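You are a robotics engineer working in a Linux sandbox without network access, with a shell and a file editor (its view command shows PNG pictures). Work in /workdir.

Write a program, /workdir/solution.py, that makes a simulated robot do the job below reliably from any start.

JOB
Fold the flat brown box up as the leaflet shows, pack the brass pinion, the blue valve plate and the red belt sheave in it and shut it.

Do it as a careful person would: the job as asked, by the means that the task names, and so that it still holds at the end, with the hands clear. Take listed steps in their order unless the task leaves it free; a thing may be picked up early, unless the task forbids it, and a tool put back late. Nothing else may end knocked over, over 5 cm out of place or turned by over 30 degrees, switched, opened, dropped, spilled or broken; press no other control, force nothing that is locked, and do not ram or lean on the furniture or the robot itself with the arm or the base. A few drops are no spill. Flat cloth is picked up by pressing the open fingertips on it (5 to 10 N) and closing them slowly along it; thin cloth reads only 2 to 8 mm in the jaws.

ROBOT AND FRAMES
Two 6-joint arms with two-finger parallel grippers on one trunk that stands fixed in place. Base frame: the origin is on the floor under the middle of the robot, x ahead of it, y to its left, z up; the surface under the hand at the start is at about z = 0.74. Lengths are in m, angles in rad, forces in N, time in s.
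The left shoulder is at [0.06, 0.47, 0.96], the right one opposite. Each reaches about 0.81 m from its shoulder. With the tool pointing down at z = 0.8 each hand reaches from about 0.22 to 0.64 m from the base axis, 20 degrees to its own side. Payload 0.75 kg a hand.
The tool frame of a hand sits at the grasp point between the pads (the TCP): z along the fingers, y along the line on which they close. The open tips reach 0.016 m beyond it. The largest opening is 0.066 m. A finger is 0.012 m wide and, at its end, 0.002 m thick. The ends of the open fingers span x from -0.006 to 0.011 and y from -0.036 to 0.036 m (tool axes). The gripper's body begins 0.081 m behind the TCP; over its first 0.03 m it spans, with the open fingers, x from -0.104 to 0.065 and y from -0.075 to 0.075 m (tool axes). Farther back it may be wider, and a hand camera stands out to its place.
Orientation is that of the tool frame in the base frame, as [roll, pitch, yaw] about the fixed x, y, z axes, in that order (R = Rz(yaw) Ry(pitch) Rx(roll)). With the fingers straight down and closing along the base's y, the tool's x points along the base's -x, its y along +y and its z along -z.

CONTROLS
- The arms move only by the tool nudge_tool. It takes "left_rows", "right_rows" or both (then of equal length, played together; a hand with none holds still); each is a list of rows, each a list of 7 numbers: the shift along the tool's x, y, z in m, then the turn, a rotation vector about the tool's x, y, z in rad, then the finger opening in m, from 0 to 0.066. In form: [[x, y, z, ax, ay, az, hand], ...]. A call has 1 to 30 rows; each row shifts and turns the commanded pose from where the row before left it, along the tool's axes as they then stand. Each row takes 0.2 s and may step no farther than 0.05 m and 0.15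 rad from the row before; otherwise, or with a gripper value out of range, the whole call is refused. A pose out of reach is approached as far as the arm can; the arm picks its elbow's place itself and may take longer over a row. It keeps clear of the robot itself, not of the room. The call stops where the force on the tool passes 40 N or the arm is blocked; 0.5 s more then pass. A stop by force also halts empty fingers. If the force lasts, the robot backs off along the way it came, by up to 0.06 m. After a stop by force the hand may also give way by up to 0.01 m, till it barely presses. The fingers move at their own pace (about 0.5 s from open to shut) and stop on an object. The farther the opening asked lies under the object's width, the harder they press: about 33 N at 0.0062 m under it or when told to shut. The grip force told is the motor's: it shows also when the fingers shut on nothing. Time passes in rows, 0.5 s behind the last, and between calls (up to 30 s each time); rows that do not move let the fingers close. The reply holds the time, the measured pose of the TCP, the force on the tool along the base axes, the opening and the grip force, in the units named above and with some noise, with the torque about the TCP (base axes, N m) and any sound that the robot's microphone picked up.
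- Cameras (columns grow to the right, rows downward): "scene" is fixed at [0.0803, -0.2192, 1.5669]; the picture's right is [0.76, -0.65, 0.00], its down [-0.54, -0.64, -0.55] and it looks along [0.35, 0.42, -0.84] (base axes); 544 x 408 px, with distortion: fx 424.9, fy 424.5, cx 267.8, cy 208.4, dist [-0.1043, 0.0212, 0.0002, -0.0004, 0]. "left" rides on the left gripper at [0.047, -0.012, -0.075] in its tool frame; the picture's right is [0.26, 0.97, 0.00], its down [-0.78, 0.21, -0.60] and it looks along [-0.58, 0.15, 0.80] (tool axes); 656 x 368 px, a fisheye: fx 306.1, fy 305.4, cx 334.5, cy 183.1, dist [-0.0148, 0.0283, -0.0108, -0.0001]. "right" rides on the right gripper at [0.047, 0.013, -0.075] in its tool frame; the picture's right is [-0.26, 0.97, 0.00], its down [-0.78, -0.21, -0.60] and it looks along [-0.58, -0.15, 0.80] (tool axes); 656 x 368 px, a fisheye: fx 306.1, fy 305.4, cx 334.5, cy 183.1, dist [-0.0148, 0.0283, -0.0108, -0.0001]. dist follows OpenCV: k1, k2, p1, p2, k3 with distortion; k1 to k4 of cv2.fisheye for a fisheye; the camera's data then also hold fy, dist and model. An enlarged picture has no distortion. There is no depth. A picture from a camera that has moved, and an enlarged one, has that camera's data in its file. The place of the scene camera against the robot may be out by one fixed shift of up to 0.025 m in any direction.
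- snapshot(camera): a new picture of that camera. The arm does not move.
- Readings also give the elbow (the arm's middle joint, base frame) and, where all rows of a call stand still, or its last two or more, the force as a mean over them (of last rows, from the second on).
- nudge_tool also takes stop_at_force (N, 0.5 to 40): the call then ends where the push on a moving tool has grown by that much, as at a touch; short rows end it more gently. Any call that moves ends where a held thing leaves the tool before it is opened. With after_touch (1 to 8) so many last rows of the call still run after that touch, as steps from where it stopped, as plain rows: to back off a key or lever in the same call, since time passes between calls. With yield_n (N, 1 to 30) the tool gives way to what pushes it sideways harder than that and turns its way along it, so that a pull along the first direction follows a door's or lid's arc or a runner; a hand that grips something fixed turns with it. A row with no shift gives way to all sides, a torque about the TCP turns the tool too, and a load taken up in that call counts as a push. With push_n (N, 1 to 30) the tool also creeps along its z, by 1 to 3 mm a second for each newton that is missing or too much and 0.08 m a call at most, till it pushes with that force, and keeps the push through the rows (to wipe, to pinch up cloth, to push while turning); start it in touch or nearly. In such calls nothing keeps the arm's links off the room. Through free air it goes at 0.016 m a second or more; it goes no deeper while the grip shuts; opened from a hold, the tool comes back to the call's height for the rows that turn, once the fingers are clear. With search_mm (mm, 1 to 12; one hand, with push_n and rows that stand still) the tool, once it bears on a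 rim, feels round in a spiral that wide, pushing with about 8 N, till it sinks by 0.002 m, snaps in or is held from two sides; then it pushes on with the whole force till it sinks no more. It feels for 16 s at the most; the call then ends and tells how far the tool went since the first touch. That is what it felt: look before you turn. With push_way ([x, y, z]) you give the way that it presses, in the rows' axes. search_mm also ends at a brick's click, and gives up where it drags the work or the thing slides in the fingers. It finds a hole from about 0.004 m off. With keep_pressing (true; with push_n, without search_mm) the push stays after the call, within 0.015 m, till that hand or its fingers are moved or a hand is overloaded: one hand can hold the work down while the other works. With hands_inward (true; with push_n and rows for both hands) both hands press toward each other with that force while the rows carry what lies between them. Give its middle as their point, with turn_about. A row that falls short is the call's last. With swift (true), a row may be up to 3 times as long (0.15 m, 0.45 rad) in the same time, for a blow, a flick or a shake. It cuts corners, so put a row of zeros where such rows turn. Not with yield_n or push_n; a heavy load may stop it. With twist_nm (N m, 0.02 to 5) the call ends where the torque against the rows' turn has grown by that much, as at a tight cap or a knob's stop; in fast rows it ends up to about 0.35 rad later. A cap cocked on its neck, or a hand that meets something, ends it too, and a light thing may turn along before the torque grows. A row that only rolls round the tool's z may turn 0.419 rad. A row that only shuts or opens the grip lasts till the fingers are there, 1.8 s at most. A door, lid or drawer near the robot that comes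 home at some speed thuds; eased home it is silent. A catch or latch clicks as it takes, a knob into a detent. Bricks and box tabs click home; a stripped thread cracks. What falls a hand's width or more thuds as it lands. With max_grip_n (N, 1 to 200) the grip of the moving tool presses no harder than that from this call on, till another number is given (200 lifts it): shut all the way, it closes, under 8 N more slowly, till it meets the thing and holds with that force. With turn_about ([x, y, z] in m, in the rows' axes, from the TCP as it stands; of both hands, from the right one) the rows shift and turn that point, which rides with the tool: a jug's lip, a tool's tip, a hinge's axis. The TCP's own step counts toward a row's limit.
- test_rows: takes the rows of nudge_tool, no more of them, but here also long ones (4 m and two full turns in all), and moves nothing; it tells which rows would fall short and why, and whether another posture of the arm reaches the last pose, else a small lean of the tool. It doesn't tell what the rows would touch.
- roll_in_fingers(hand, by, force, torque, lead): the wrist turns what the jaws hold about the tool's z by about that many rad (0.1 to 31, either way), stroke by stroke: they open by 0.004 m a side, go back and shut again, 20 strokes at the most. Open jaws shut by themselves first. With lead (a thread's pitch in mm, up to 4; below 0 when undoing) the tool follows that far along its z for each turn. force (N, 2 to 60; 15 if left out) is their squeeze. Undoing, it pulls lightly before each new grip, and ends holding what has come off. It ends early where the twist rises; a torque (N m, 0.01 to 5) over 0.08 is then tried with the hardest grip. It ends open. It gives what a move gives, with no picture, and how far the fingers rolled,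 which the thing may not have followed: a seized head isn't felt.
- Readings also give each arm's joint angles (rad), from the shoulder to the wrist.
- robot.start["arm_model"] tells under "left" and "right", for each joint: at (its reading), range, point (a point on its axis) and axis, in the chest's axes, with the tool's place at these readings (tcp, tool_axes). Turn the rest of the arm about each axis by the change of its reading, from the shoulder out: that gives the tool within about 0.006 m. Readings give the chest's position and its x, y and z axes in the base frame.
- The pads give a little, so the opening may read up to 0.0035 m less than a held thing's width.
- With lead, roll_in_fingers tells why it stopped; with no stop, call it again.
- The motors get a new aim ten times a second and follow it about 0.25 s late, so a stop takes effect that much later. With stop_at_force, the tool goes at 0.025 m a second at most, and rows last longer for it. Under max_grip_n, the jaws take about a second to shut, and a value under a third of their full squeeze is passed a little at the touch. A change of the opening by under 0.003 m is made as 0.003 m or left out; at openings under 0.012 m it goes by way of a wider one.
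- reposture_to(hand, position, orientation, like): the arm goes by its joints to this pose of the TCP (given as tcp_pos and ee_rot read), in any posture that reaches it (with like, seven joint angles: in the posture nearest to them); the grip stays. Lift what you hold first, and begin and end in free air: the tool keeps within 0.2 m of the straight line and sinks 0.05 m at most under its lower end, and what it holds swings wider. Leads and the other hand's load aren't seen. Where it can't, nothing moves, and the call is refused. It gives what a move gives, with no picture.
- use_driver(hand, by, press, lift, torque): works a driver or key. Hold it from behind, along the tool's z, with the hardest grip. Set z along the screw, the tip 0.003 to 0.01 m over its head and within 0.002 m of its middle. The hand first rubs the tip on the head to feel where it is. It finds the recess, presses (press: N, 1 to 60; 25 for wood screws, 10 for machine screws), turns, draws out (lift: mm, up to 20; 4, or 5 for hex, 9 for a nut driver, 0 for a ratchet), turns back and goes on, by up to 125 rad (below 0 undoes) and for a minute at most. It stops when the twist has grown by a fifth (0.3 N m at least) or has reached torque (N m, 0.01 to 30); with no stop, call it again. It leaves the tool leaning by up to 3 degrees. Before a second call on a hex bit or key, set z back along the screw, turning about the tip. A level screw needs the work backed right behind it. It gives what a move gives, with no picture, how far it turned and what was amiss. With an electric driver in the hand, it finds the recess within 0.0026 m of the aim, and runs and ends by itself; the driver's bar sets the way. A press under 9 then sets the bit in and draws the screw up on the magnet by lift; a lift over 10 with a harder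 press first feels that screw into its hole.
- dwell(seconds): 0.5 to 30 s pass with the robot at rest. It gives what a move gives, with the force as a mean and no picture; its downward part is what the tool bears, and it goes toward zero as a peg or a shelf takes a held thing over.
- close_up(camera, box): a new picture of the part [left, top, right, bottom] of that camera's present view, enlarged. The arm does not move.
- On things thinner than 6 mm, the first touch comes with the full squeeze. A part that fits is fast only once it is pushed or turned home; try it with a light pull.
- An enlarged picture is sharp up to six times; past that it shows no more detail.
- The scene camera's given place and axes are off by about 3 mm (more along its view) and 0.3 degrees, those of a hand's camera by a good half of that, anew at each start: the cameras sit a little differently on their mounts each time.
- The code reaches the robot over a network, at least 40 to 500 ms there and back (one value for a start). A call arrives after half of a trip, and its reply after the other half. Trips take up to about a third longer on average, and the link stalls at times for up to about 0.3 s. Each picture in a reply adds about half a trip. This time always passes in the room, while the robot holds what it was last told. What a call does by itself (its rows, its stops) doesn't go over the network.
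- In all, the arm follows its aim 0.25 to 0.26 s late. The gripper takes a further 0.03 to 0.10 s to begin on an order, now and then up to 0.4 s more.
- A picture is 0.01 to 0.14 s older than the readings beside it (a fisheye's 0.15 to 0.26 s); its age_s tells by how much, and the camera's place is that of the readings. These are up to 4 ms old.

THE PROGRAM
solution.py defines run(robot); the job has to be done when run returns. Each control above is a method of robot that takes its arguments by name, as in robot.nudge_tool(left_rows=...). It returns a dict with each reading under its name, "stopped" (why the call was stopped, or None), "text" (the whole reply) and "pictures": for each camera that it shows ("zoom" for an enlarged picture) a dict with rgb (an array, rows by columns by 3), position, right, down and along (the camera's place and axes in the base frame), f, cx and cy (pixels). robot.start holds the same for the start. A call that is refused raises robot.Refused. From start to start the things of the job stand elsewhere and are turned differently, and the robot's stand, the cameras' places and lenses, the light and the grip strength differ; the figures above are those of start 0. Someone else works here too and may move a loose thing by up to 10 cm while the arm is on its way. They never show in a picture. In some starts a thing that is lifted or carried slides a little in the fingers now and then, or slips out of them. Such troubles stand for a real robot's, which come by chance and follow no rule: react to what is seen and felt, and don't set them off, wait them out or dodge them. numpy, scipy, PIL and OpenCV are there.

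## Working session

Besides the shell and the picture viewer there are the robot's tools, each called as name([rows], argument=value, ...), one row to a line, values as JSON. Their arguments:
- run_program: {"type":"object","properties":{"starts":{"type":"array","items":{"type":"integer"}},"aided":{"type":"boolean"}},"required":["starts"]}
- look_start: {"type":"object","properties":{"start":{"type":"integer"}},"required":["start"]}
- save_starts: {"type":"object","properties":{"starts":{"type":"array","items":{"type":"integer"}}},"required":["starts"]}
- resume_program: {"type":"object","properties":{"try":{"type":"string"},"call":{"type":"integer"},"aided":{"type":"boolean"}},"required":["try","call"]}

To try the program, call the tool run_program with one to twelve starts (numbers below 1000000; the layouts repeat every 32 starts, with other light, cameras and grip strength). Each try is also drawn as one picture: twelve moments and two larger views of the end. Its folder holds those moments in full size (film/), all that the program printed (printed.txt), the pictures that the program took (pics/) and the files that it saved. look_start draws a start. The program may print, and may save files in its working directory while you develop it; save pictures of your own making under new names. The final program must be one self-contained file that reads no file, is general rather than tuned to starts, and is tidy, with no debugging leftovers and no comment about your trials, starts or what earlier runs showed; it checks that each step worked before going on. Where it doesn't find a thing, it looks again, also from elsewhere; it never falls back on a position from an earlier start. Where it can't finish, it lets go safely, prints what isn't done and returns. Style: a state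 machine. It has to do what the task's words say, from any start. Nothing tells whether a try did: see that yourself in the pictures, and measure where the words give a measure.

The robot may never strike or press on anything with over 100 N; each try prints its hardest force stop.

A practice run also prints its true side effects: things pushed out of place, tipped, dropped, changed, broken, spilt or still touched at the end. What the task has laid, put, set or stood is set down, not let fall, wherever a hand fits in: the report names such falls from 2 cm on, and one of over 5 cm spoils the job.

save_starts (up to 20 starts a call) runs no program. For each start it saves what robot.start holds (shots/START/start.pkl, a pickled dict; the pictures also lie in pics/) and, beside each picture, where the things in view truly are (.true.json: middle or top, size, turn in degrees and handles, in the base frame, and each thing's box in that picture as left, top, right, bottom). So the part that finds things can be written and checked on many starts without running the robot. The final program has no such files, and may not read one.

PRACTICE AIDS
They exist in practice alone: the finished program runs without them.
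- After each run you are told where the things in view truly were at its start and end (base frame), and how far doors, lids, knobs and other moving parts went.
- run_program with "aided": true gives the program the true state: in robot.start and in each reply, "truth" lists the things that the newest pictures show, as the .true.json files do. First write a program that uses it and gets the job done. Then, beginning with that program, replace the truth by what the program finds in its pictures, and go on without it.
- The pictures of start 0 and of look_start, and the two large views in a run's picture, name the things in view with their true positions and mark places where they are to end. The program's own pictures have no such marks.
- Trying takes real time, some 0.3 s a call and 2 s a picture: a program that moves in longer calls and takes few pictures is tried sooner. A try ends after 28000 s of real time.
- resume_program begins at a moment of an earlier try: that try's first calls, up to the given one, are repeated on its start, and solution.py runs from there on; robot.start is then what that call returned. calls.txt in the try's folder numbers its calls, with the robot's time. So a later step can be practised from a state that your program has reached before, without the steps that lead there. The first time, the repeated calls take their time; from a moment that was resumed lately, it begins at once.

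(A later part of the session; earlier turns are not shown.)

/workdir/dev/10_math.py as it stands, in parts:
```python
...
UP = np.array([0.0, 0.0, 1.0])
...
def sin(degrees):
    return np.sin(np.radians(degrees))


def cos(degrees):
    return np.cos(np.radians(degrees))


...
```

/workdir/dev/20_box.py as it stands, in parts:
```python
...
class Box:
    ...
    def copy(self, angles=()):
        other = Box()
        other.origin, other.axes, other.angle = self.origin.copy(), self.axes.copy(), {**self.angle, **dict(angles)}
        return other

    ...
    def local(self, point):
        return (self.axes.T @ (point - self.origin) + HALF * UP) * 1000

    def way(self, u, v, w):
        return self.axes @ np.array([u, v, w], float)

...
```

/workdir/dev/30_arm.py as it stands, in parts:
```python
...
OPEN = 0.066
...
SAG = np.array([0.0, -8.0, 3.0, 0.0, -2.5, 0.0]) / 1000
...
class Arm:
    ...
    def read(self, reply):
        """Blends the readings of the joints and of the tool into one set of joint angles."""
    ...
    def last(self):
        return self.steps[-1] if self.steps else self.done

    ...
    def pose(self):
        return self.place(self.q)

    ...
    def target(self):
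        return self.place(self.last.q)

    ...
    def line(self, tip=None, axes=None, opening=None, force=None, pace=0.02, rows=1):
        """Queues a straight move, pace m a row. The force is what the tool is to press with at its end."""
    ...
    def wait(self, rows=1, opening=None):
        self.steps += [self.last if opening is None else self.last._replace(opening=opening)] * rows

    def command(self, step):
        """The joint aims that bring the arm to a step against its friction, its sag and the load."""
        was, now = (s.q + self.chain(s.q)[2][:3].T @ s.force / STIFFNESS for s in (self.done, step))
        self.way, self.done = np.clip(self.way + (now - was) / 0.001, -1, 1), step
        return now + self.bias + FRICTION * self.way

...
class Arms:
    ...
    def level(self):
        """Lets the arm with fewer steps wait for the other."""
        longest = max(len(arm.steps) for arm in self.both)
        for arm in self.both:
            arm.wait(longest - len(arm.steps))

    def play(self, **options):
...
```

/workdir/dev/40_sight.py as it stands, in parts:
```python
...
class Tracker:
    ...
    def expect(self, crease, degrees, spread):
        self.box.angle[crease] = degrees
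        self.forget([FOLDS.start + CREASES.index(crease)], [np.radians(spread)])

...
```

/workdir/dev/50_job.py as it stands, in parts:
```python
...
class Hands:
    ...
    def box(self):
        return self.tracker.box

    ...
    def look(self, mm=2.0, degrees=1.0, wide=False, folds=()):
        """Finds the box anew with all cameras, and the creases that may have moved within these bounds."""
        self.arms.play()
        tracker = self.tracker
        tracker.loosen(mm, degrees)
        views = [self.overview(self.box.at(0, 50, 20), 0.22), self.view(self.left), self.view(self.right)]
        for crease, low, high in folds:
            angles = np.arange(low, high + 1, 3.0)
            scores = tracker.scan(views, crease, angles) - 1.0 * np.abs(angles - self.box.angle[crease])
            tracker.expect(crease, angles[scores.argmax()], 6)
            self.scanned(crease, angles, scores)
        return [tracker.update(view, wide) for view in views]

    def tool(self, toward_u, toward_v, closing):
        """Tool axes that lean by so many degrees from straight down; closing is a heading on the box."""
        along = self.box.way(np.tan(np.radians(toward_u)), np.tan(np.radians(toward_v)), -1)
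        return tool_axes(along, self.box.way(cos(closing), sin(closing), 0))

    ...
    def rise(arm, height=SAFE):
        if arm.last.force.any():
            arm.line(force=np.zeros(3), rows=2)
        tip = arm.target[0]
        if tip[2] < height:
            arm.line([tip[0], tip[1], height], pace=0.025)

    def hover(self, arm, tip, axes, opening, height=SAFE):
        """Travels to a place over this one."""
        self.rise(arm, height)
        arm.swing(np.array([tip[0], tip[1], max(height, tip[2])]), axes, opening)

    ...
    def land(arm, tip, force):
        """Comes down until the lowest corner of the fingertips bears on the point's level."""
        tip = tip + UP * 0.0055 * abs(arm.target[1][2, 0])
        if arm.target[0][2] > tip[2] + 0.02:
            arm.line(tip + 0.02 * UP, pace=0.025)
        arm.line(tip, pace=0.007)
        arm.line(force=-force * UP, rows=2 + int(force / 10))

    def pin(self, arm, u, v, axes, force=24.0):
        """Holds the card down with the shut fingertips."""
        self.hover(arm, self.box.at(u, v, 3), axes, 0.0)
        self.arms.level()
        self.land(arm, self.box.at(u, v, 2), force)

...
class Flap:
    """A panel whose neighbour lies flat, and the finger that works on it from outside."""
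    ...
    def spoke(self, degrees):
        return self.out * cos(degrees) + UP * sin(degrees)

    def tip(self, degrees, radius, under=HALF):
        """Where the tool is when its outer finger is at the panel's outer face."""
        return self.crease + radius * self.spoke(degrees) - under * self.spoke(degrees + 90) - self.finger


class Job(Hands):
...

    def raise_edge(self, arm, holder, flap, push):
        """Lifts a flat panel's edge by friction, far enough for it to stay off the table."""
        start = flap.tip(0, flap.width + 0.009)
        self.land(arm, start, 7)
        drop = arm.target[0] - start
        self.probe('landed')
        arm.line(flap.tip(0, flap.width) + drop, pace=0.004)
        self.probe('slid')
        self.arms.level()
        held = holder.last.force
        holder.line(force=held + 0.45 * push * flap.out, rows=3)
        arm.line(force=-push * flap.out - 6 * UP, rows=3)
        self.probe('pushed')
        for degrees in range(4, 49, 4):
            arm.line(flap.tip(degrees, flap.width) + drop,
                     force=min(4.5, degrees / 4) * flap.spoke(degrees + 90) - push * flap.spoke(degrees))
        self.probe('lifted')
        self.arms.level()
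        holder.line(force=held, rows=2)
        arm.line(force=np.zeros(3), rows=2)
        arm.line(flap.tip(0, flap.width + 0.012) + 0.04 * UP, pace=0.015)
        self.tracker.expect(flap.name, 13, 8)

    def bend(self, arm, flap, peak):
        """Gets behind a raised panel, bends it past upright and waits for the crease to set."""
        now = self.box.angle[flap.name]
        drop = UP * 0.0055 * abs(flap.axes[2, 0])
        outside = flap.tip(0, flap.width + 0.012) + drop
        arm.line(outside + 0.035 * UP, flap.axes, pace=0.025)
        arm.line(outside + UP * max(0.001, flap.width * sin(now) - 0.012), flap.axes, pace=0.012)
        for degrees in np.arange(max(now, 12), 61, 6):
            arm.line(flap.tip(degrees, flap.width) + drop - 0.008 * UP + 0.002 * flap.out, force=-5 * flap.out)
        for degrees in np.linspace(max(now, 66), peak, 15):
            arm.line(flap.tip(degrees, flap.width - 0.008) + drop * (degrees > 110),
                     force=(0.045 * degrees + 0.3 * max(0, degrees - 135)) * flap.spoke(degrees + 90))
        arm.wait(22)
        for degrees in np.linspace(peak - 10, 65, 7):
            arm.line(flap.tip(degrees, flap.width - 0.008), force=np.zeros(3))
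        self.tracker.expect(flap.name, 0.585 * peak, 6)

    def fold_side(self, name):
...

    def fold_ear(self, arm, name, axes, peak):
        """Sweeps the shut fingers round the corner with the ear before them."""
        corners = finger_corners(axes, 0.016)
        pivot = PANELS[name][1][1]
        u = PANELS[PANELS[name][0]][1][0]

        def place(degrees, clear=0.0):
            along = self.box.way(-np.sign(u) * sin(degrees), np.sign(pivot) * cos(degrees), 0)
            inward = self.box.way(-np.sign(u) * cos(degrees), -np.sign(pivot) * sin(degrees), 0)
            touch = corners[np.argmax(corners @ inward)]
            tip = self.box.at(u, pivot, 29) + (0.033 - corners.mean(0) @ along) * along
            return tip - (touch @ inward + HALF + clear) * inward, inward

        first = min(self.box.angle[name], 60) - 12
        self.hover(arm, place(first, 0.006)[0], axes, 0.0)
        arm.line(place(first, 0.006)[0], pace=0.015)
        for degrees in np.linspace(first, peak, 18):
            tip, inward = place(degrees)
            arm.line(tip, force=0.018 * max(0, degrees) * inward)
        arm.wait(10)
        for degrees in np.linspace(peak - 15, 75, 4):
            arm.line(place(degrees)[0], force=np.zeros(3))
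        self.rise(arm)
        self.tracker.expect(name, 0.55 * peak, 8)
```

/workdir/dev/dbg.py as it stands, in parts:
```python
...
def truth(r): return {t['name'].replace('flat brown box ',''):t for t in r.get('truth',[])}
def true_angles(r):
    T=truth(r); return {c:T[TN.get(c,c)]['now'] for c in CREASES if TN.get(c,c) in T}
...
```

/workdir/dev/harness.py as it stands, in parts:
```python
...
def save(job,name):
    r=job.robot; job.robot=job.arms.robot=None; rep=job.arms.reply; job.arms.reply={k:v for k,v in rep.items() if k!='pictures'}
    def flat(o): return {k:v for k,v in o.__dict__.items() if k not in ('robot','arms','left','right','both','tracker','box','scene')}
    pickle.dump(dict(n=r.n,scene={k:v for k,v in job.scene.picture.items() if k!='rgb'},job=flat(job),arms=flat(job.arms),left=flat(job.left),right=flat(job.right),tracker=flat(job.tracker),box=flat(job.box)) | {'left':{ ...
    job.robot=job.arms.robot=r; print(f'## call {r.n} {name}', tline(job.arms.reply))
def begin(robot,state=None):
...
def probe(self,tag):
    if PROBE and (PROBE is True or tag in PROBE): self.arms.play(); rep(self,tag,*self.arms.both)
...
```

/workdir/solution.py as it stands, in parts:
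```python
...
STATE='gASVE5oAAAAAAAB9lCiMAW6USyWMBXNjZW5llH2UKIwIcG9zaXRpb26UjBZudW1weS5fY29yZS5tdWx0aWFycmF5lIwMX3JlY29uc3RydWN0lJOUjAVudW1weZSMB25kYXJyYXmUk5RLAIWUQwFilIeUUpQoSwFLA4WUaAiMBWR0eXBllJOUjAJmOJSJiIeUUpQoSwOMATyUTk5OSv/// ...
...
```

resume_program(try="032_start8", call=37, aided=true)

```text
start 8: the program ran to its end; ended at 114 s after 15 calls; force stops 0; side effects: sb box is still touched; picture: runs/036_start8/film.png
truly, at the start (base frame, m): flat brown box middle [0.468, 0.15, 0.741], turned 29.0 degrees; brass pinion middle [0.416, -0.27, 0.749], turned 176.0 degrees; flat brown box inside top [0.467, 0.151, 0.743], turned 29.0 degrees; blue valve plate middle [0.653, -0.144, 0.749], turned 161.0 degrees; red belt sheave middle [0.4, -0.167, 0.749], turned -12.0 degrees; flat brown box left front ear middle [0.418, 0.005, 0.741], turned to -0.0 degrees (shut 90.0, open 0.0); flat brown box left side middle [0.368, 0.094, 0.741], turned to 0.0 degrees (shut 90.0, open 0.0); flat brown box left back ear middle [0.32, 0.18, 0.741], turned to 0.0 degrees (shut 90.0, open 0.0); flat brown box back wall middle [0.419, 0.236, 0.741], turned to -0.0 degrees (shut 90.0, open 0.0); flat brown box inner wall middle [0.542, 0.018, 0.741], turned to 0.0 degrees (shut 90.0, open 0.0); flat brown box left lid wing middle [0.281, 0.27, 0.741], turned to 0.0 degrees (shut 90.0, open 0.0); flat brown box wall top middle [0.529, 0.041, 0.741], turned to -0.0 degrees (shut 90.0, open 0.0); flat brown box front wall middle [0.517, 0.063, 0.741], turned to -0.0 degrees (shut 90.0, open 0.0); flat brown box lid middle [0.373, 0.318, 0.741], turned to 0.0 degrees (shut 90.0, open 0.0); flat brown box right side middle [0.567, 0.206, 0.741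], turned to 0.0 degrees (shut 90.0, open 0.0); flat brown box right back ear middle [0.519, 0.292, 0.741], turned to 0.0 degrees (shut 90.0, open 0.0)
truly, at the end (base frame, m): flat brown box middle [0.378, 0.091, 0.741], turned 5.0 degrees; brass pinion middle [0.416, -0.27, 0.749], turned 176.0 degrees; flat brown box inside top [0.378, 0.093, 0.743], turned 5.0 degrees; flat brown box right side middle [0.492, 0.102, 0.741], turned to 0.0 degrees (shut 90.0, open 0.0); flat brown box front wall middle [0.388, -0.008, 0.742], turned to 0.0 degrees (shut 90.0, open 0.0); flat brown box left side middle [0.265, 0.081, 0.742], turned to 0.0 degrees (shut 90.0, open 0.0); flat brown box wall top middle [0.39, -0.033, 0.742], turned to -0.1 degrees (shut 90.0, open 0.0); flat brown box left front ear middle [0.274, -0.02, 0.742], turned to 0.0 degrees (shut 90.0, open 0.0); flat brown box right front ear middle [0.501, 0.0, 0.742], turned to 0.0 degrees (shut 90.0, open 0.0); flat brown box right back ear middle [0.483, 0.2, 0.742], turned to 0.1 degrees (shut 90.0, open 0.0); flat brown box inner wall middle [0.392, -0.059, 0.742], turned to 0.1 degrees (shut 90.0, open 0.0); flat brown box back wall middle [0.369, 0.19, 0.742], turned to 0.0 degrees (shut 90.0, open 0.0); flat brown box left back ear middle [0.256, 0.179, 0.742], turned to 0.0 degrees (shut 90.0, open 0.0); flat brown box right lid wing middle [0.464, 0.296, 0.742], turned to 0.0 degrees (shut 90.0, open 0.0); flat brown box lid middle [0.361, 0.284, 0.742], turned to -0.0 degrees (shut 90.0, open 0.0); flat brown box left lid wing middle [0.257, 0.277, 0.742], turned to 0.0 degrees (shut 90.0, open 0.0)
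truly, parts that move: flat brown box left front ear turns from 90 (shut) to 0 (open) degrees: -0 at the start, -0 to -0 on the way, 0 at the end; flat brown box left side turns from 90 (shut) to 0 (open) degrees: 0 at the start, 0 to 0 on the way, 0 at the end; flat brown box left back ear turns from 90 (shut) to 0 (open) degrees: 0 at the start, 0 to 0 on the way, 0 at the end; flat brown box back wall turns from 90 (shut) to 0 (open) degrees: -0 at the start, -0 to -0 on the way, 0 at the end; flat brown box inner wall turns from 90 (shut) to 0 (open) degrees: 0 at the start, 0 to 0.1 on the way, 0.1 at the end; flat brown box left lid wing turns from 90 (shut) to 0 (open) degrees: 0 at the start, 0 to 0 on the way, 0 at the end; flat brown box wall top turns from 90 (shut) to 0 (open) degrees: -0 at the start, -0.1 to -0 on the way, -0.1 at the end; flat brown box front wall turns from 90 (shut) to 0 (open) degrees: -0 at the start, -0 to -0 on the way, 0 at the end
10 11 190 push [0.384, 0.085] -0.0 [136.2  12.6   0.5] g66.0 up [0.383, 0.087] 13.2 [133.9  15.6  11.1] g66.0
10 11 190 push [0.383, 0.087] -0.0 [135.   11.8   0.6] g66.0 up [0.382, 0.087] 11.3 [133.4  13.8   9.7] g66.0
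10 6 190 push [0.382, 0.087] 0.0 [134.6  13.2   0.6] g66.0 up [0.381, 0.088] 12.5 [132.2  16.2  10.6] g66.0
10 20 195 push [0.381, 0.089] -0.0 [133.5  12.3   0.9] g66.0 up [0.381, 0.089] 12.4 [131.8  13.4  10.9] g66.0
7 11 200 push [0.38, 0.089] 0.1 [134.3  12.    0.9] g66.0 up [0.38, 0.09] 10.3 [131.5  14.    9.2] g66.0
10 11 200 push [0.38, 0.09] 0.0 [132.4  10.9   1. ] g66.0 up [0.379, 0.09] 11.8 [130.9  13.1  10.3] g66.0
10 11 190 push [0.379, 0.091] 0.0 [132.8  11.4   0.6] g66.0 up [0.378, 0.091] 0.0 [91.4 -6.8 20.9] g66.0
end [0.378, 0.091] 0.0 [142.5   9.8  38.3] g66.0
```

```bash
cd /workdir; dev/mk runs/032_start8/state_37_pinned.pkl <<'E'
def run(robot):
    job=begin(robot,STATE); j=job; arm,holder=j.left,j.right
    holder.line(force=-25*UP+5*j.box.way(1,0,0),rows=2)
    def P(tag):
        j.arms.play(); p,ax=arm.pose; s=np.sign(ax[:,1]@f.out); c=min([p+s*ax[:,1]*arm.opening/2+k*ax[:,0]*0.0055 for k in (1,-1)],key=lambda c:c[2])
        r=j.arms.reply; a=true_angles(r); th=a.get('far side',0); l=j.box.local(c)
        print(f"{tag} {truth(r)['flat brown box']['centre'][:2]} {th} ears {a.get('far front ear')} {a.get('far back ear')} FW {a.get('front wall')} {np.round(l,1)} rel {(l[2]-1.5)*cos(th)-(l[0]-91.5+0.7)*sin(th):.1f} F{np.round(j.box.axes.T@arm.force,1)} {np.round(arm.way).astype(int)}"); return th
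    push=10
    f=Flap(j.box,'far side',5,45,j.tool(-11,-22,190),0.066)
    start=f.tip(0,f.width+0.008); arm.line(start+0.02*UP,f.axes,opening=0.066); j.land(arm,start,6); drop=arm.target[0]-start
    arm.line(f.tip(0,f.width)+drop,pace=0.004)
    arm.line(force=-(push+2)*f.out-5*UP,rows=3); P('push')
    for d in [4,8,12,16]+list(np.arange(18,50,1.5)):
        arm.line(f.tip(d,f.width)+drop,force=d/12*UP-push*f.spoke(0.7*d))
        if d>=16 and P(d)<1: break
    for _ in range(2): arm.line(arm.target[0]+0.002*f.spoke(d+90)); P('free')
E
```

```text
(no output)
```

resume_program(try="032_start8", call=37, aided=true)

```text
start 8: the program ran to its end; ended at 100 s after 26 calls; force stops 0; side effects: sb box is still touched; picture: runs/037_start8/film.png
truly, at the start (base frame, m): flat brown box middle [0.468, 0.15, 0.741], turned 29.0 degrees; brass pinion middle [0.416, -0.27, 0.749], turned 176.0 degrees; flat brown box inside top [0.467, 0.151, 0.743], turned 29.0 degrees; blue valve plate middle [0.653, -0.144, 0.749], turned 161.0 degrees; red belt sheave middle [0.4, -0.167, 0.749], turned -12.0 degrees; flat brown box left front ear middle [0.418, 0.005, 0.741], turned to -0.0 degrees (shut 90.0, open 0.0); flat brown box left side middle [0.368, 0.094, 0.741], turned to 0.0 degrees (shut 90.0, open 0.0); flat brown box left back ear middle [0.32, 0.18, 0.741], turned to 0.0 degrees (shut 90.0, open 0.0); flat brown box back wall middle [0.419, 0.236, 0.741], turned to -0.0 degrees (shut 90.0, open 0.0); flat brown box inner wall middle [0.542, 0.018, 0.741], turned to 0.0 degrees (shut 90.0, open 0.0); flat brown box left lid wing middle [0.281, 0.27, 0.741], turned to 0.0 degrees (shut 90.0, open 0.0); flat brown box wall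 top middle [0.529, 0.041, 0.741], turned to -0.0 degrees (shut 90.0, open 0.0); flat brown box front wall middle [0.517, 0.063, 0.741], turned to -0.0 degrees (shut 90.0, open 0.0); flat brown box lid middle [0.373, 0.318, 0.741], turned to 0.0 degrees (shut 90.0, open 0.0); flat brown box right side middle [0.567, 0.206, 0.741], turned to 0.0 degrees (shut 90.0, open 0.0); flat brown box right back ear middle [0.519, 0.292, 0.741], turned to 0.0 degrees (shut 90.0, open 0.0)
truly, at the end (base frame, m): flat brown box middle [0.382, 0.087, 0.741], turned 2.0 degrees; brass pinion middle [0.416, -0.27, 0.749], turned 176.0 degrees; flat brown box inside top [0.382, 0.089, 0.743], turned 2.0 degrees; blue valve plate middle [0.653, -0.144, 0.749], turned 161.0 degrees; flat brown box right side middle [0.496, 0.091, 0.746], turned to 11.6 degrees (shut 90.0, open 0.0); flat brown box front wall middle [0.386, -0.012, 0.742], turned to 0.0 degrees (shut 90.0, open 0.0); flat brown box left side middle [0.268, 0.083, 0.742], turned to 0.0 degrees (shut 90.0, open 0.0); flat brown box wall top middle [0.387, -0.038, 0.742], turned to -0.1 degrees (shut 90.0, open 0.0); flat brown box left front ear middle [0.272, -0.019, 0.742], turned to 0.0 degrees (shut 90.0, open 0.0); flat brown box right front ear middle [0.499, -0.011, 0.746], turned to 0.0 degrees (shut 90.0, open 0.0); flat brown box right back ear middle [0.492, 0.189, 0.746], turned to 0.1 degrees (shut 90.0, open 0.0); flat brown box inner wall middle [0.387, -0.064, 0.742], turned to 0.1 degrees (shut 90.0, open 0.0); flat brown box back wall middle [0.379, 0.186, 0.741], turned to 0.0 degrees (shut 90.0, open 0.0); flat brown box left back ear middle [0.265, 0.182, 0.742], turned to 0.0 degrees (shut 90.0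, open 0.0); flat brown box right lid wing middle [0.479, 0.287, 0.742], turned to 0.0 degrees (shut 90.0, open 0.0); flat brown box lid middle [0.376, 0.28, 0.742], turned to -0.0 degrees (shut 90.0, open 0.0)
truly, parts that move: flat brown box left front ear turns from 90 (shut) to 0 (open) degrees: -0 at the start, -0 to -0 on the way, 0 at the end; flat brown box left side turns from 90 (shut) to 0 (open) degrees: 0 at the start, 0 to 0 on the way, 0 at the end; flat brown box left back ear turns from 90 (shut) to 0 (open) degrees: 0 at the start, 0 to 0 on the way, 0 at the end; flat brown box back wall turns from 90 (shut) to 0 (open) degrees: -0 at the start, -0 to -0 on the way, 0 at the end; flat brown box inner wall turns from 90 (shut) to 0 (open) degrees: 0 at the start, 0 to 0.1 on the way, 0.1 at the end; flat brown box left lid wing turns from 90 (shut) to 0 (open) degrees: 0 at the start, 0 to 0 on the way, 0 at the end; flat brown box wall top turns from 90 (shut) to 0 (open) degrees: -0 at the start, -0.1 to -0 on the way, -0.1 at the end; flat brown box front wall turns from 90 (shut) to 0 (open) degrees: -0 at the start, -0 to -0 on the way, 0 at the end
0 [133.7  15.6  11.2] rel -0.6 F[21.3 -4.8 -5.2] [ 0 -1  1  1  1 -1]
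21.0 [0.383, 0.086] 13.5 ears 0.0 0.1 FW 0.0 [133.7  15.6  11.2] rel -0.6 F[19.7 -4.5 -5.3] [ 0 -1  1  1  1 -1]
22.5 [0.382, 0.087] 15.1 ears 0.0 0.1 FW 0.0 [133.3  16.1  12.8] rel -0.2 F[21.5 -5.2 -5.3] [ 0 -1  1  1  1 -1]
24.0 [0.382, 0.087] 15.1 ears 0.0 0.1 FW 0.0 [133.2  16.2  12.7] rel -0.2 F[20.3 -3.9 -6.2] [ 0 -1  1  1  1 -1]
25.5 [0.382, 0.087] 16.1 ears 0.0 0.1 FW 0.0 [133.1  16.   13.5] rel -0.2 F[21.3 -4.1 -5.7] [ 0 -1  1  1  1 -1]
27.0 [0.382, 0.087] 18.4 ears 0.0 0.1 FW 0.0 [132.2  16.7  14.8] rel -0.4 F[20.4 -6.1 -5. ] [ 0 -1  1  1  1 -1]
28.5 [0.382, 0.087] 20.6 ears 0.0 0.1 FW 0.0 [131.7  16.8  16.6] rel -0.3 F[20.8 -4.5 -5.1] [-1 -1  1  1  1 -1]
30.0 [0.382, 0.087] 21.9 ears 0.0 0.1 FW 0.0 [131.4  17.   17.5] rel -0.3 F[19.8 -3.9 -5.3] [-1 -1  1  1  1 -1]
31.5 [0.382, 0.087] 22.7 ears 0.0 0.1 FW 0.0 [130.9  17.1  18.2] rel -0.1 F[17.6 -3.9 -4.4] [-1 -1  1  1  1 -1]
33.0 [0.382, 0.087] 27.1 ears 0.0 0.1 FW 0.0 [129.4  16.9  21.5] rel 0.2 F[18.8 -5.  -4. ] [-1 -1  1  1  0 -1]
34.5 [0.382, 0.087] 27.2 ears 0.0 0.1 FW 0.0 [129.2  17.1  21.4] rel 0.1 F[16.9 -2.5 -3.7] [-1 -1  1  1  0 -1]
36.0 [0.382, 0.087] 30.1 ears 0.0 0.1 FW 0.0 [128.5  17.2  23.4] rel -0.0 F[18.1 -2.6 -3.3] [-1 -1  1  1 -1 -1]
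37.5 [0.382, 0.087] 31.8 ears 0.0 0.1 FW 0.0 [127.9  17.2  24.9] rel 0.3 F[19.3 -3.9 -3.3] [-1 -1  1  1 -1 -1]
39.0 [0.382, 0.087] 11.6 ears 0.0 0.1 FW 0.0 [97.2 -9.3 23.3] rel 20.1 F[ 6.1 -5.6 -2.1] [-1 -1  1  1 -1 -1]
40.5 [0.382, 0.087] 11.6 ears 0.0 0.1 FW 0.0 [93.4 -9.8 21.3] rel 18.8 F[ 9.1 -6.3 -3.1] [-1 -1  1  1 -1 -1]
42.0 [0.382, 0.087] 11.6 ears 0.0 0.1 FW 0.0 [93.4 -9.7 21.2] rel 18.8 F[ 9.2 -7.6 -2.8] [-1 -1  1  1 -1 -1]
43.5 [0.382, 0.087] 11.6 ears 0.0 0.1 FW 0.0 [92.9 -9.3 21.1] rel 18.8 F[10.  -7.9 -4.7] [-1 -1  1  1 -1 -1]
45.0 [0.382, 0.087] 11.6 ears 0.0 0.1 FW 0.0 [91.6 -8.3 22. ] rel 19.9 F[ 9.3 -7.7 -4.3] [-1 -1  1  1 -1 -1]
46.5 [0.382, 0.087] 11.6 ears 0.0 0.1 FW 0.0 [90.6 -7.4 21.5] rel 19.7 F[10.8 -7.4 -3.6] [-1 -1  1  1 -1 -1]
48.0 [0.382, 0.087] 11.6 ears 0.0 0.1 FW 0.0 [90.1 -7.1 22.5] rel 20.7 F[ 9.3 -7.1 -4.6] [-1 -1  1  1 -1 -1]
49.5 [0.382, 0.087] 11.6 ears 0.0 0.1 FW 0.0 [89.6 -6.5 24.3] rel 22.6 F[ 9.6 -9.1 -3.4] [-1 -1  1  1 -1 -1]
free [0.382, 0.087] 11.6 ears 0.0 0.1 FW 0.0 [88.5 -5.2 25.8] rel 24.3 F[10.6 -7.5 -4. ] [-1 -1  1  0 -1 -1]
free [0.382, 0.087] 11.6 ears 0.0 0.1 FW 0.0 [88.7 -5.3 27.2] rel 25.6 F[ 7.3 -5.  -4.9] [-1 -1  1  0 -1 -1]
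```

```bash
cd /workdir; python3 - <<'E'
s=open('dev/50_job.py').read()
i=s.index("    def raise_edge("); k=s.index("    def fold_ear(")
s=s[:i]+'''    def raise_edge(self, arm, holder, flap, push):
        """Lifts a flat panel's edge by friction, far enough for it to stay off the table."""
        start = flap.tip(0, flap.width + 0.006)
        self.land(arm, start, 4)
        drop = arm.target[0] - start
        self.arms.level()
        held = holder.last.force
        holder.line(force=held + 0.45 * push * flap.out, rows=4)
        arm.line(flap.tip(0, flap.width) + drop, force=-push * flap.out - 5 * UP, rows=4)
        arm.wait(1)
        self.probe('pushed')
        for degrees in range(4, 41, 4):
            arm.line(flap.tip(degrees, flap.width) + drop,
                     force=min(5.5, degrees / 3) * flap.spoke(degrees + 90) - push * flap.spoke(0.85 * degrees))
        arm.wait(1)
        self.probe('lifted')
        self.arms.level()
        holder.line(force=held, rows=2)
        arm.line(force=np.zeros(3), rows=2)
        arm.line(flap.tip(0, flap.width + 0.012) + 0.04 * UP, pace=0.015)
        self.tracker.expect(flap.name, 12, 8)

    def bend(self, arm, flap, peak):
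        """Gets behind a raised panel, bends it past upright and waits for the crease to set."""
        now = self.box.angle[flap.name]
        drop = UP * 0.0055 * abs(flap.axes[2, 0])
        outside = flap.tip(0, flap.width + 0.010) + drop
        under = min(0.009, max(0.003, flap.width * sin(now)))
        arm.line(outside + 0.035 * UP, flap.axes, pace=0.025)
        arm.line(outside + UP * (flap.width * sin(now) - under), flap.axes, pace=0.012)
        arm.line(flap.tip(now, flap.width) + drop - under * UP, force=-8 * flap.out, rows=3)
        self.probe('under')
        for degrees in np.arange(now + 6, 61, 6):
            arm.line(flap.tip(degrees, flap.width) + drop - under * UP, force=5 * flap.spoke(degrees + 90) - 6 * cos(degrees) * flap.spoke(degrees))
        self.probe('60')
        for degrees in np.linspace(max(now, 66), peak, 15):
            arm.line(flap.tip(degrees, flap.width - 0.008) + drop * (degrees > 110),
                     force=(4 + 0.025 * degrees + 0.3 * max(0, degrees - 135)) * flap.spoke(degrees + 90))
        arm.wait(22)
        self.probe('peak')
        for degrees in np.linspace(peak - 10, 65, 7):
            arm.line(flap.tip(degrees, flap.width - 0.008), force=np.zeros(3))
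        self.tracker.expect(flap.name, 0.585 * peak, 6)

    def fold_side(self, name):
        sign = 1 if name == "far" else -1
        arm, holder = self.left, self.right

        def flap(v):
            return Flap(self.box, name + " side", v, 45, self.tool(-11 * sign, -22 if sign > 0 else -12, 180 + 10 * sign), OPEN)

        self.hover(arm, flap(5).tip(0, 0.054), flap(5).axes, OPEN)
        self.pin(holder, -40 if sign > 0 else 30, -20, self.tool(6, 32, 0))
        self.look()
        self.raise_edge(arm, holder, flap(5), 14)
        self.look(3, 2, folds=[(name + " side", 0, 40)])
        self.bend(arm, flap(50), 151)
        for ear in (" front ear", " back ear"):
            self.tracker.expect(name + ear, -20, 12)
        self.rise(arm)
        self.look(3, 2, folds=[(name + " side", 0, 120), (name + " front ear", -60, 30), (name + " back ear", -60, 30)])

'''+s[k:]
s=s.replace('''        for crease, low, high in folds:
            angles''','''        for crease, _, _ in folds:
            tracker.expect(crease, self.box.angle[crease], 30)
        if folds:
            before = copy.deepcopy((tracker.covariance, self.box.angle))
        for crease, low, high in folds:
            angles''') if False else s
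open('dev/50_job.py','w').write(s)
E
dev/mk runs/029_start8/state_33_placed.pkl <<'E'
def run(robot):
    global PROBE
    job=begin(robot,STATE); PROBE=True
    for a in job.arms.both: a.bias=SAG.copy()
    job.fold_side('far'); save(job,'far')
E
```

```text
(no output)
```

resume_program(try="029_start8", call=33, aided=true)

```text
start 8: the program ran to its end; ended at 97 s after 18 calls; force stops 0; side effects: sb box is still touched; picture: runs/038_start8/film.png
truly, at the start (base frame, m): flat brown box middle [0.468, 0.15, 0.741], turned 29.0 degrees; brass pinion middle [0.416, -0.27, 0.749], turned 176.0 degrees; flat brown box inside top [0.467, 0.151, 0.743], turned 29.0 degrees; blue valve plate middle [0.653, -0.144, 0.749], turned 161.0 degrees; red belt sheave middle [0.4, -0.167, 0.749], turned -12.0 degrees; flat brown box left front ear middle [0.418, 0.005, 0.741], turned to -0.0 degrees (shut 90.0, open 0.0); flat brown box left side middle [0.368, 0.094, 0.741], turned to 0.0 degrees (shut 90.0, open 0.0); flat brown box left back ear middle [0.32, 0.18, 0.741], turned to 0.0 degrees (shut 90.0, open 0.0); flat brown box back wall middle [0.419, 0.236, 0.741], turned to -0.0 degrees (shut 90.0, open 0.0); flat brown box inner wall middle [0.542, 0.018, 0.741], turned to 0.0 degrees (shut 90.0, open 0.0); flat brown box left lid wing middle [0.281, 0.27, 0.741], turned to 0.0 degrees (shut 90.0, open 0.0); flat brown box wall top middle [0.529, 0.041, 0.741], turned to -0.0 degrees (shut 90.0, open 0.0); flat brown box front wall middle [0.517, 0.063, 0.741], turned to -0.0 degrees (shut 90.0, open 0.0); flat brown box lid middle [0.373, 0.318, 0.741], turned to 0.0 degrees (shut 90.0, open 0.0); flat brown box right side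 middle [0.567, 0.206, 0.741], turned to 0.0 degrees (shut 90.0, open 0.0); flat brown box right back ear middle [0.519, 0.292, 0.741], turned to 0.0 degrees (shut 90.0, open 0.0)
truly, at the end (base frame, m): flat brown box middle [0.376, 0.086, 0.741], turned 3.0 degrees; brass pinion middle [0.416, -0.27, 0.749], turned 176.0 degrees; flat brown box inside top [0.376, 0.088, 0.743], turned 3.0 degrees; red belt sheave middle [0.4, -0.167, 0.749], turned -12.0 degrees; flat brown box front wall middle [0.381, -0.013, 0.742], turned to 0.0 degrees (shut 90.0, open 0.0); flat brown box left side middle [0.262, 0.08, 0.742], turned to 0.0 degrees (shut 90.0, open 0.0); flat brown box wall top middle [0.383, -0.039, 0.742], turned to -0.1 degrees (shut 90.0, open 0.0); flat brown box right back ear middle [0.485, 0.19, 0.742], turned to 0.1 degrees (shut 90.0, open 0.0); flat brown box left front ear middle [0.268, -0.022, 0.742], turned to 0.0 degrees (shut 90.0, open 0.0); flat brown box right side middle [0.49, 0.092, 0.742], turned to 0.2 degrees (shut 90.0, open 0.0); flat brown box inner wall middle [0.384, -0.064, 0.742], turned to 0.1 degrees (shut 90.0, open 0.0); flat brown box back wall middle [0.371, 0.185, 0.741], turned to 0.0 degrees (shut 90.0, open 0.0); flat brown box left back ear middle [0.257, 0.179, 0.742], turned to 0.0 degrees (shut 90.0, open 0.0); flat brown box right front ear middle [0.495, -0.01, 0.742], turned to 0.0 degrees (shut 90.0, open 0.0); flat brown box right lid wing middle [0.47, 0.287, 0.742], turned to 0.0 degrees (shut 90.0, open 0.0); flat brown box lid middle [0.366, 0.279, 0.741], turned to -0.0 degrees (shut 90.0, open 0.0)
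truly, parts that move: flat brown box left front ear turns from 90 (shut) to 0 (open) degrees: -0 at the start, -0 to -0 on the way, 0 at the end; flat brown box left side turns from 90 (shut) to 0 (open) degrees: 0 at the start, 0 to 0 on the way, 0 at the end; flat brown box left back ear turns from 90 (shut) to 0 (open) degrees: 0 at the start, 0 to 0 on the way, 0 at the end; flat brown box back wall turns from 90 (shut) to 0 (open) degrees: -0 at the start, -0 to -0 on the way, 0 at the end; flat brown box inner wall turns from 90 (shut) to 0 (open) degrees: 0 at the start, 0 to 0.1 on the way, 0.1 at the end; flat brown box left lid wing turns from 90 (shut) to 0 (open) degrees: 0 at the start, 0 to 0 on the way, 0 at the end; flat brown box wall top turns from 90 (shut) to 0 (open) degrees: -0 at the start, -0.1 to -0 on the way, -0.1 at the end; flat brown box front wall turns from 90 (shut) to 0 (open) degrees: -0 at the start, -0 to -0 on the way, 0 at the end
look 37 [303, 142, 70] t=67 d[0 2] dy0.0 @[0.384, 0.086]1
pushed t=73 [0.382, 0.086, 0.741] y1.0 t0  | l [103.2   3.2  10.5] e[-1.3  1.1  1.2] F[21 -3  0] g66.0 | r [-38.6 -23.1   4.7] e[ 1.6 -3.  -0.4] F[-5  6 15] g0.0 
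lifted t=76 [0.376, 0.086, 0.741] y3.0 t0  | l [ 41.8 -23.   22.9] e[-53.1 -25.  -15.6] F[ 9 -8 -5] g66.0 | r [-38.8 -24.    4.7] e[ 1.4 -3.9 -0.4] F[-5  3 15] g0.0 
   scan fS best 27.0 [-594, -846, -774, -540, -121, -66, -549]
look 43 [242, 47, 60] t=77 d[1 2] dy0.1 @[0.376, 0.086]3 fS=0/38
under t=82 [0.376, 0.086, 0.741] y3.0 t0  | l [73.  36.  20.1] e[-22.9 -11.1  -8.1] F[ 8 -6 -4] g66.0 | r [-32.1 -23.2   4.5] e[ 1.5 -4.2 -0.4] F[ 2  0 28] g0.0 
60 t=83 [0.376, 0.086, 0.741] y3.0 t0  | l [68.1 39.  31.5] e[-17.8  -8.1  -6.7] F[ 8 -6 -5] g66.0 | r [-32.1 -23.2   4.6] e[ 1.5 -4.2 -0.3] F[ 2  0 28] g0.0 
peak t=92 [0.376, 0.086, 0.741] y3.0 t0  | l [ 6.2 49.1 15.3] e[-21.6   2.  -14.8] F[ 1 -1  3] g66.0 | r [-32.1 -23.    4.6] e[ 1.5 -4.  -0.2] F[ 1  1 27] g0.0 
   scan fS best 3.0 [-153, -29, -47, -87, -213, -427, -667, -1009, -1471, -2059, -2792, -3717, -5191, -6840, -7822, -8444, -9199, -9971, -10658, -10863, -11530]
   scan fFE best 0.0 [-928, -867, -795, -713, -626, -518, -378, -235, -136, -44, 0, -140, -271, -410, -534, -661]
   scan fBE best -3.0 [-876, -795, -714, -630, -541, -447, -338, -226, -135, -38, -20, -214, -445, -683, -909, -1127]
look 51 [295, 137, 80] t=95 d[1 2] dy0.1 @[0.376, 0.086]3
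## call 51 far t=95 [0.376, 0.086, 0.741] y3.0 t0
```

```bash
cd /workdir; dev/out | cut -c1-230
```

```text
look 37 [303, 142, 70] t=67 d[0 2] dy0.0 @[0.384, 0.086]1
pushed t=73 [0.382, 0.086, 0.741] y1.0 t0  | l [103.2   3.2  10.5] e[-1.3  1.1  1.2] F[21 -3  0] g66.0 | r [-38.6 -23.1   4.7] e[ 1.6 -3.  -0.4] F[-5  6 15] g0.0 
lifted t=76 [0.376, 0.086, 0.741] y3.0 t0  | l [ 41.8 -23.   22.9] e[-53.1 -25.  -15.6] F[ 9 -8 -5] g66.0 | r [-38.8 -24.    4.7] e[ 1.4 -3.9 -0.4] F[-5  3 15] g0.0 
   scan fS best 27.0 [-594, -846, -774, -540, -121, -66, -549]
look 43 [242, 47, 60] t=77 d[1 2] dy0.1 @[0.376, 0.086]3 fS=0/38
under t=82 [0.376, 0.086, 0.741] y3.0 t0  | l [73.  36.  20.1] e[-22.9 -11.1  -8.1] F[ 8 -6 -4] g66.0 | r [-32.1 -23.2   4.5] e[ 1.5 -4.2 -0.4] F[ 2  0 28] g0.0 
60 t=83 [0.376, 0.086, 0.741] y3.0 t0  | l [68.1 39.  31.5] e[-17.8  -8.1  -6.7] F[ 8 -6 -5] g66.0 | r [-32.1 -23.2   4.6] e[ 1.5 -4.2 -0.3] F[ 2  0 28] g0.0 
peak t=92 [0.376, 0.086, 0.741] y3.0 t0  | l [ 6.2 49.1 15.3] e[-21.6   2.  -14.8] F[ 1 -1  3] g66.0 | r [-32.1 -23.    4.6] e[ 1.5 -4.  -0.2] F[ 1  1 27] g0.0 
   scan fS best 3.0 [-153, -29, -47, -87, -213, -427, -667, -1009, -1471, -2059, -2792, -3717, -5191, -6840, -7822, -8444, -9199, -9971, -10658, -10863, -11530]
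   scan fFE best 0.0 [-928, -867, -795, -713, -626, -518, -378, -235, -136, -44, 0, -140, -271, -410, -534, -661]
   scan fBE best -3.0 [-876, -795, -714, -630, -541, -447, -338, -226, -135, -38, -20, -214, -445, -683, -909, -1127]
look 51 [295, 137, 80] t=95 d[1 2] dy0.1 @[0.376, 0.086]3
## call 51 far t=95 [0.376, 0.086, 0.741] y3.0 t0 
```

```bash
cd /workdir; dev/mk runs/032_start8/state_37_pinned.pkl <<'E'
def run(robot):
    job=begin(robot,STATE); j=job; arm,holder=j.left,j.right; b=j.box
    def P(tag):
        j.arms.play(); r=j.arms.reply; B=truth(r)['flat brown box']
        print(tag,B['centre'][:2],B['yaw'],true_angles(r).get('far side'),*[f"| {np.round(b.local(a.pose[0]),1)} F{np.round(b.axes.T@a.force).astype(int)} {np.round(a.way[:3]).astype(int)}" for a in (arm,holder)])
    f=Flap(j.box,'far side',5,45,j.tool(-11,-22,190),0.066)
    start=f.tip(0,f.width+0.006); arm.line(start+0.02*UP,f.axes,opening=0.066); j.land(arm,start,4); drop=arm.target[0]-start; P('land')
    for push,N in ((8,25),(11,26),(14,27),(17,28)):
        holder.line(force=-N*UP+0.5*push*f.out,rows=2); arm.line(f.tip(0,f.width)+drop,force=-push*f.out-2*UP,rows=2); arm.wait(3); P(push)
    arm.wait(10); P('wait')
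    arm.line(force=np.zeros(3),rows=3); holder.line(force=-24*UP,rows=3); arm.wait(2); P('off')
E
```

```text
(no output)
```

resume_program(try="032_start8", call=37, aided=true)

```text
start 8: the program ran to its end; ended at 84 s after 7 calls; force stops 0; side effects: sb box is still touched; picture: runs/039_start8/film.png
truly, at the start (base frame, m): flat brown box middle [0.468, 0.15, 0.741], turned 29.0 degrees; brass pinion middle [0.416, -0.27, 0.749], turned 176.0 degrees; flat brown box inside top [0.467, 0.151, 0.743], turned 29.0 degrees; blue valve plate middle [0.653, -0.144, 0.749], turned 161.0 degrees; red belt sheave middle [0.4, -0.167, 0.749], turned -12.0 degrees; flat brown box left front ear middle [0.418, 0.005, 0.741], turned to -0.0 degrees (shut 90.0, open 0.0); flat brown box left side middle [0.368, 0.094, 0.741], turned to 0.0 degrees (shut 90.0, open 0.0); flat brown box left back ear middle [0.32, 0.18, 0.741], turned to 0.0 degrees (shut 90.0, open 0.0); flat brown box back wall middle [0.419, 0.236, 0.741], turned to -0.0 degrees (shut 90.0, open 0.0); flat brown box inner wall middle [0.542, 0.018, 0.741], turned to 0.0 degrees (shut 90.0, open 0.0); flat brown box left lid wing middle [0.281, 0.27, 0.741], turned to 0.0 degrees (shut 90.0, open 0.0); flat brown box wall top middle [0.529, 0.041, 0.741], turned to -0.0 degrees (shut 90.0, open 0.0); flat brown box front wall middle [0.517, 0.063, 0.741], turned to -0.0 degrees (shut 90.0, open 0.0); flat brown box lid middle [0.373, 0.318, 0.741], turned to 0.0 degrees (shut 90.0, open 0.0); flat brown box right side middle [0.567, 0.206, 0.741], turned to 0.0 degrees (shut 90.0, open 0.0); flat brown box right back ear middle [0.519, 0.292, 0.741], turned to 0.0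 degrees (shut 90.0, open 0.0)
truly, at the end (base frame, m): flat brown box middle [0.383, 0.085, 0.741], turned 1.0 degrees; brass pinion middle [0.416, -0.27, 0.749], turned 176.0 degrees; flat brown box inside top [0.383, 0.087, 0.743], turned 1.0 degrees; blue valve plate middle [0.653, -0.144, 0.749], turned 161.0 degrees; red belt sheave middle [0.4, -0.167, 0.749], turned -12.0 degrees; flat brown box right side middle [0.497, 0.087, 0.742], turned to 1.2 degrees (shut 90.0, open 0.0); flat brown box front wall middle [0.385, -0.014, 0.742], turned to 0.0 degrees (shut 90.0, open 0.0); flat brown box left side middle [0.269, 0.084, 0.742], turned to 0.0 degrees (shut 90.0, open 0.0); flat brown box right back ear middle [0.496, 0.186, 0.742], turned to 0.1 degrees (shut 90.0, open 0.0); flat brown box wall top middle [0.385, -0.04, 0.742], turned to -0.1 degrees (shut 90.0, open 0.0); flat brown box right front ear middle [0.499, -0.015, 0.742], turned to 0.0 degrees (shut 90.0, open 0.0); flat brown box inner wall middle [0.386, -0.065, 0.742], turned to 0.1 degrees (shut 90.0, open 0.0); flat brown box back wall middle [0.382, 0.185, 0.741], turned to 0.0 degrees (shut 90.0, open 0.0); flat brown box left back ear middle [0.268, 0.182, 0.742], turned to 0.0 degrees (shut 90.0, open 0.0); flat brown box right lid wing middle [0.484, 0.283, 0.742], turned to 0.0 degrees (shut 90.0, open 0.0); flat brown box lid middle [0.38, 0.279, 0.742], turned to -0.0 degrees (shut 90.0, open 0.0)
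truly, parts that move: flat brown box left front ear turns from 90 (shut) to 0 (open) degrees: -0 at the start, -0 to -0 on the way, 0 at the end; flat brown box left side turns from 90 (shut) to 0 (open) degrees: 0 at the start, 0 to 0 on the way, 0 at the end; flat brown box left back ear turns from 90 (shut) to 0 (open) degrees: 0 at the start, 0 to 0 on the way, 0 at the end; flat brown box back wall turns from 90 (shut) to 0 (open) degrees: -0 at the start, -0 to -0 on the way, 0 at the end; flat brown box inner wall turns from 90 (shut) to 0 (open) degrees: 0 at the start, 0 to 0.1 on the way, 0.1 at the end; flat brown box left lid wing turns from 90 (shut) to 0 (open) degrees: 0 at the start, 0 to 0 on the way, 0 at the end; flat brown box wall top turns from 90 (shut) to 0 (open) degrees: -0 at the start, -0.1 to -0 on the way, -0.1 at the end; flat brown box front wall turns from 90 (shut) to 0 (open) degrees: -0 at the start, -0 to -0 on the way, 0 at the end
land [0.384, 0.085] 1.0 0.0 | [109.7   3.6   9.8] F[ 4  0 12] [-1  1  1] | [-37.5 -23.    4.4] F[ 1  0 25] [1 1 1]
8 [0.384, 0.085] 1.0 0.0 | [104.8   3.6  10.2] F[20 -6 -2] [-1 -1  1] | [-37.9 -22.7   4.7] F[-7 -5 27] [-1  1 -1]
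11 [0.383, 0.085] 1.0 -0.0 | [104.6   3.8   9.8] F[12  1  3] [-1  1  1] | [-37.8 -22.3   4.8] F[-9 -5 27] [-1  1 -1]
14 [0.383, 0.085] 1.0 -0.0 | [104.4   3.9   9.8] F[12  4  5] [-1  1  1] | [-38.  -22.5   4.7] F[-14  -7  29] [-1  1 -1]
17 [0.383, 0.085] 1.0 -0.0 | [104.3   3.9   9.8] F[12  6  7] [-1  1  1] | [-38.  -22.6   4.7] F[-11  -1  29] [-1  1 -1]
wait [0.383, 0.085] 1.0 -0.0 | [104.3   3.9   9.8] F[12  6  6] [-1  1  1] | [-38.  -22.6   4.7] F[-11  -2  30] [-1  1 -1]
off [0.383, 0.085] 1.0 1.2 | [106.5   2.5  11.6] F[ 4 -3 -3] [ 1 -1 -1] | [-37.9 -23.    4.8] F[ 7  7 16] [ 1 -1  1]
```

```bash
cd /workdir; python3 - <<'E'
s=open('dev/30_arm.py').read()
s=s.replace('''        self.way, self.done = np.clip(self.way + (now - was) / 0.001, -1, 1), step
''','''        if step.force[2] < -15 and np.allclose(step.q, self.done.q, atol=1e-4):
            was = step.q
        self.way, self.done = np.clip(self.way + (now - was) / 0.001, -1, 1), step
''')
open('dev/30_arm.py','w').write(s)
s=open('dev/50_job.py').read()
s=s.replace("holder.line(force=held + 0.45 * push * flap.out, rows=4)","holder.line(force=held + 0.5 * push * flap.out, rows=4)")
s=s.replace("axes, force=24.0):","axes, force=25.0):")
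open('dev/50_job.py','w').write(s)
E
dev/mk runs/029_start8/state_33_placed.pkl <<'E'
def run(robot):
    global PROBE
    job=begin(robot,STATE); PROBE=True
    for a in job.arms.both: a.bias=SAG.copy()
    job.fold_side('far'); save(job,'far')
E
```

```text
(no output)
```

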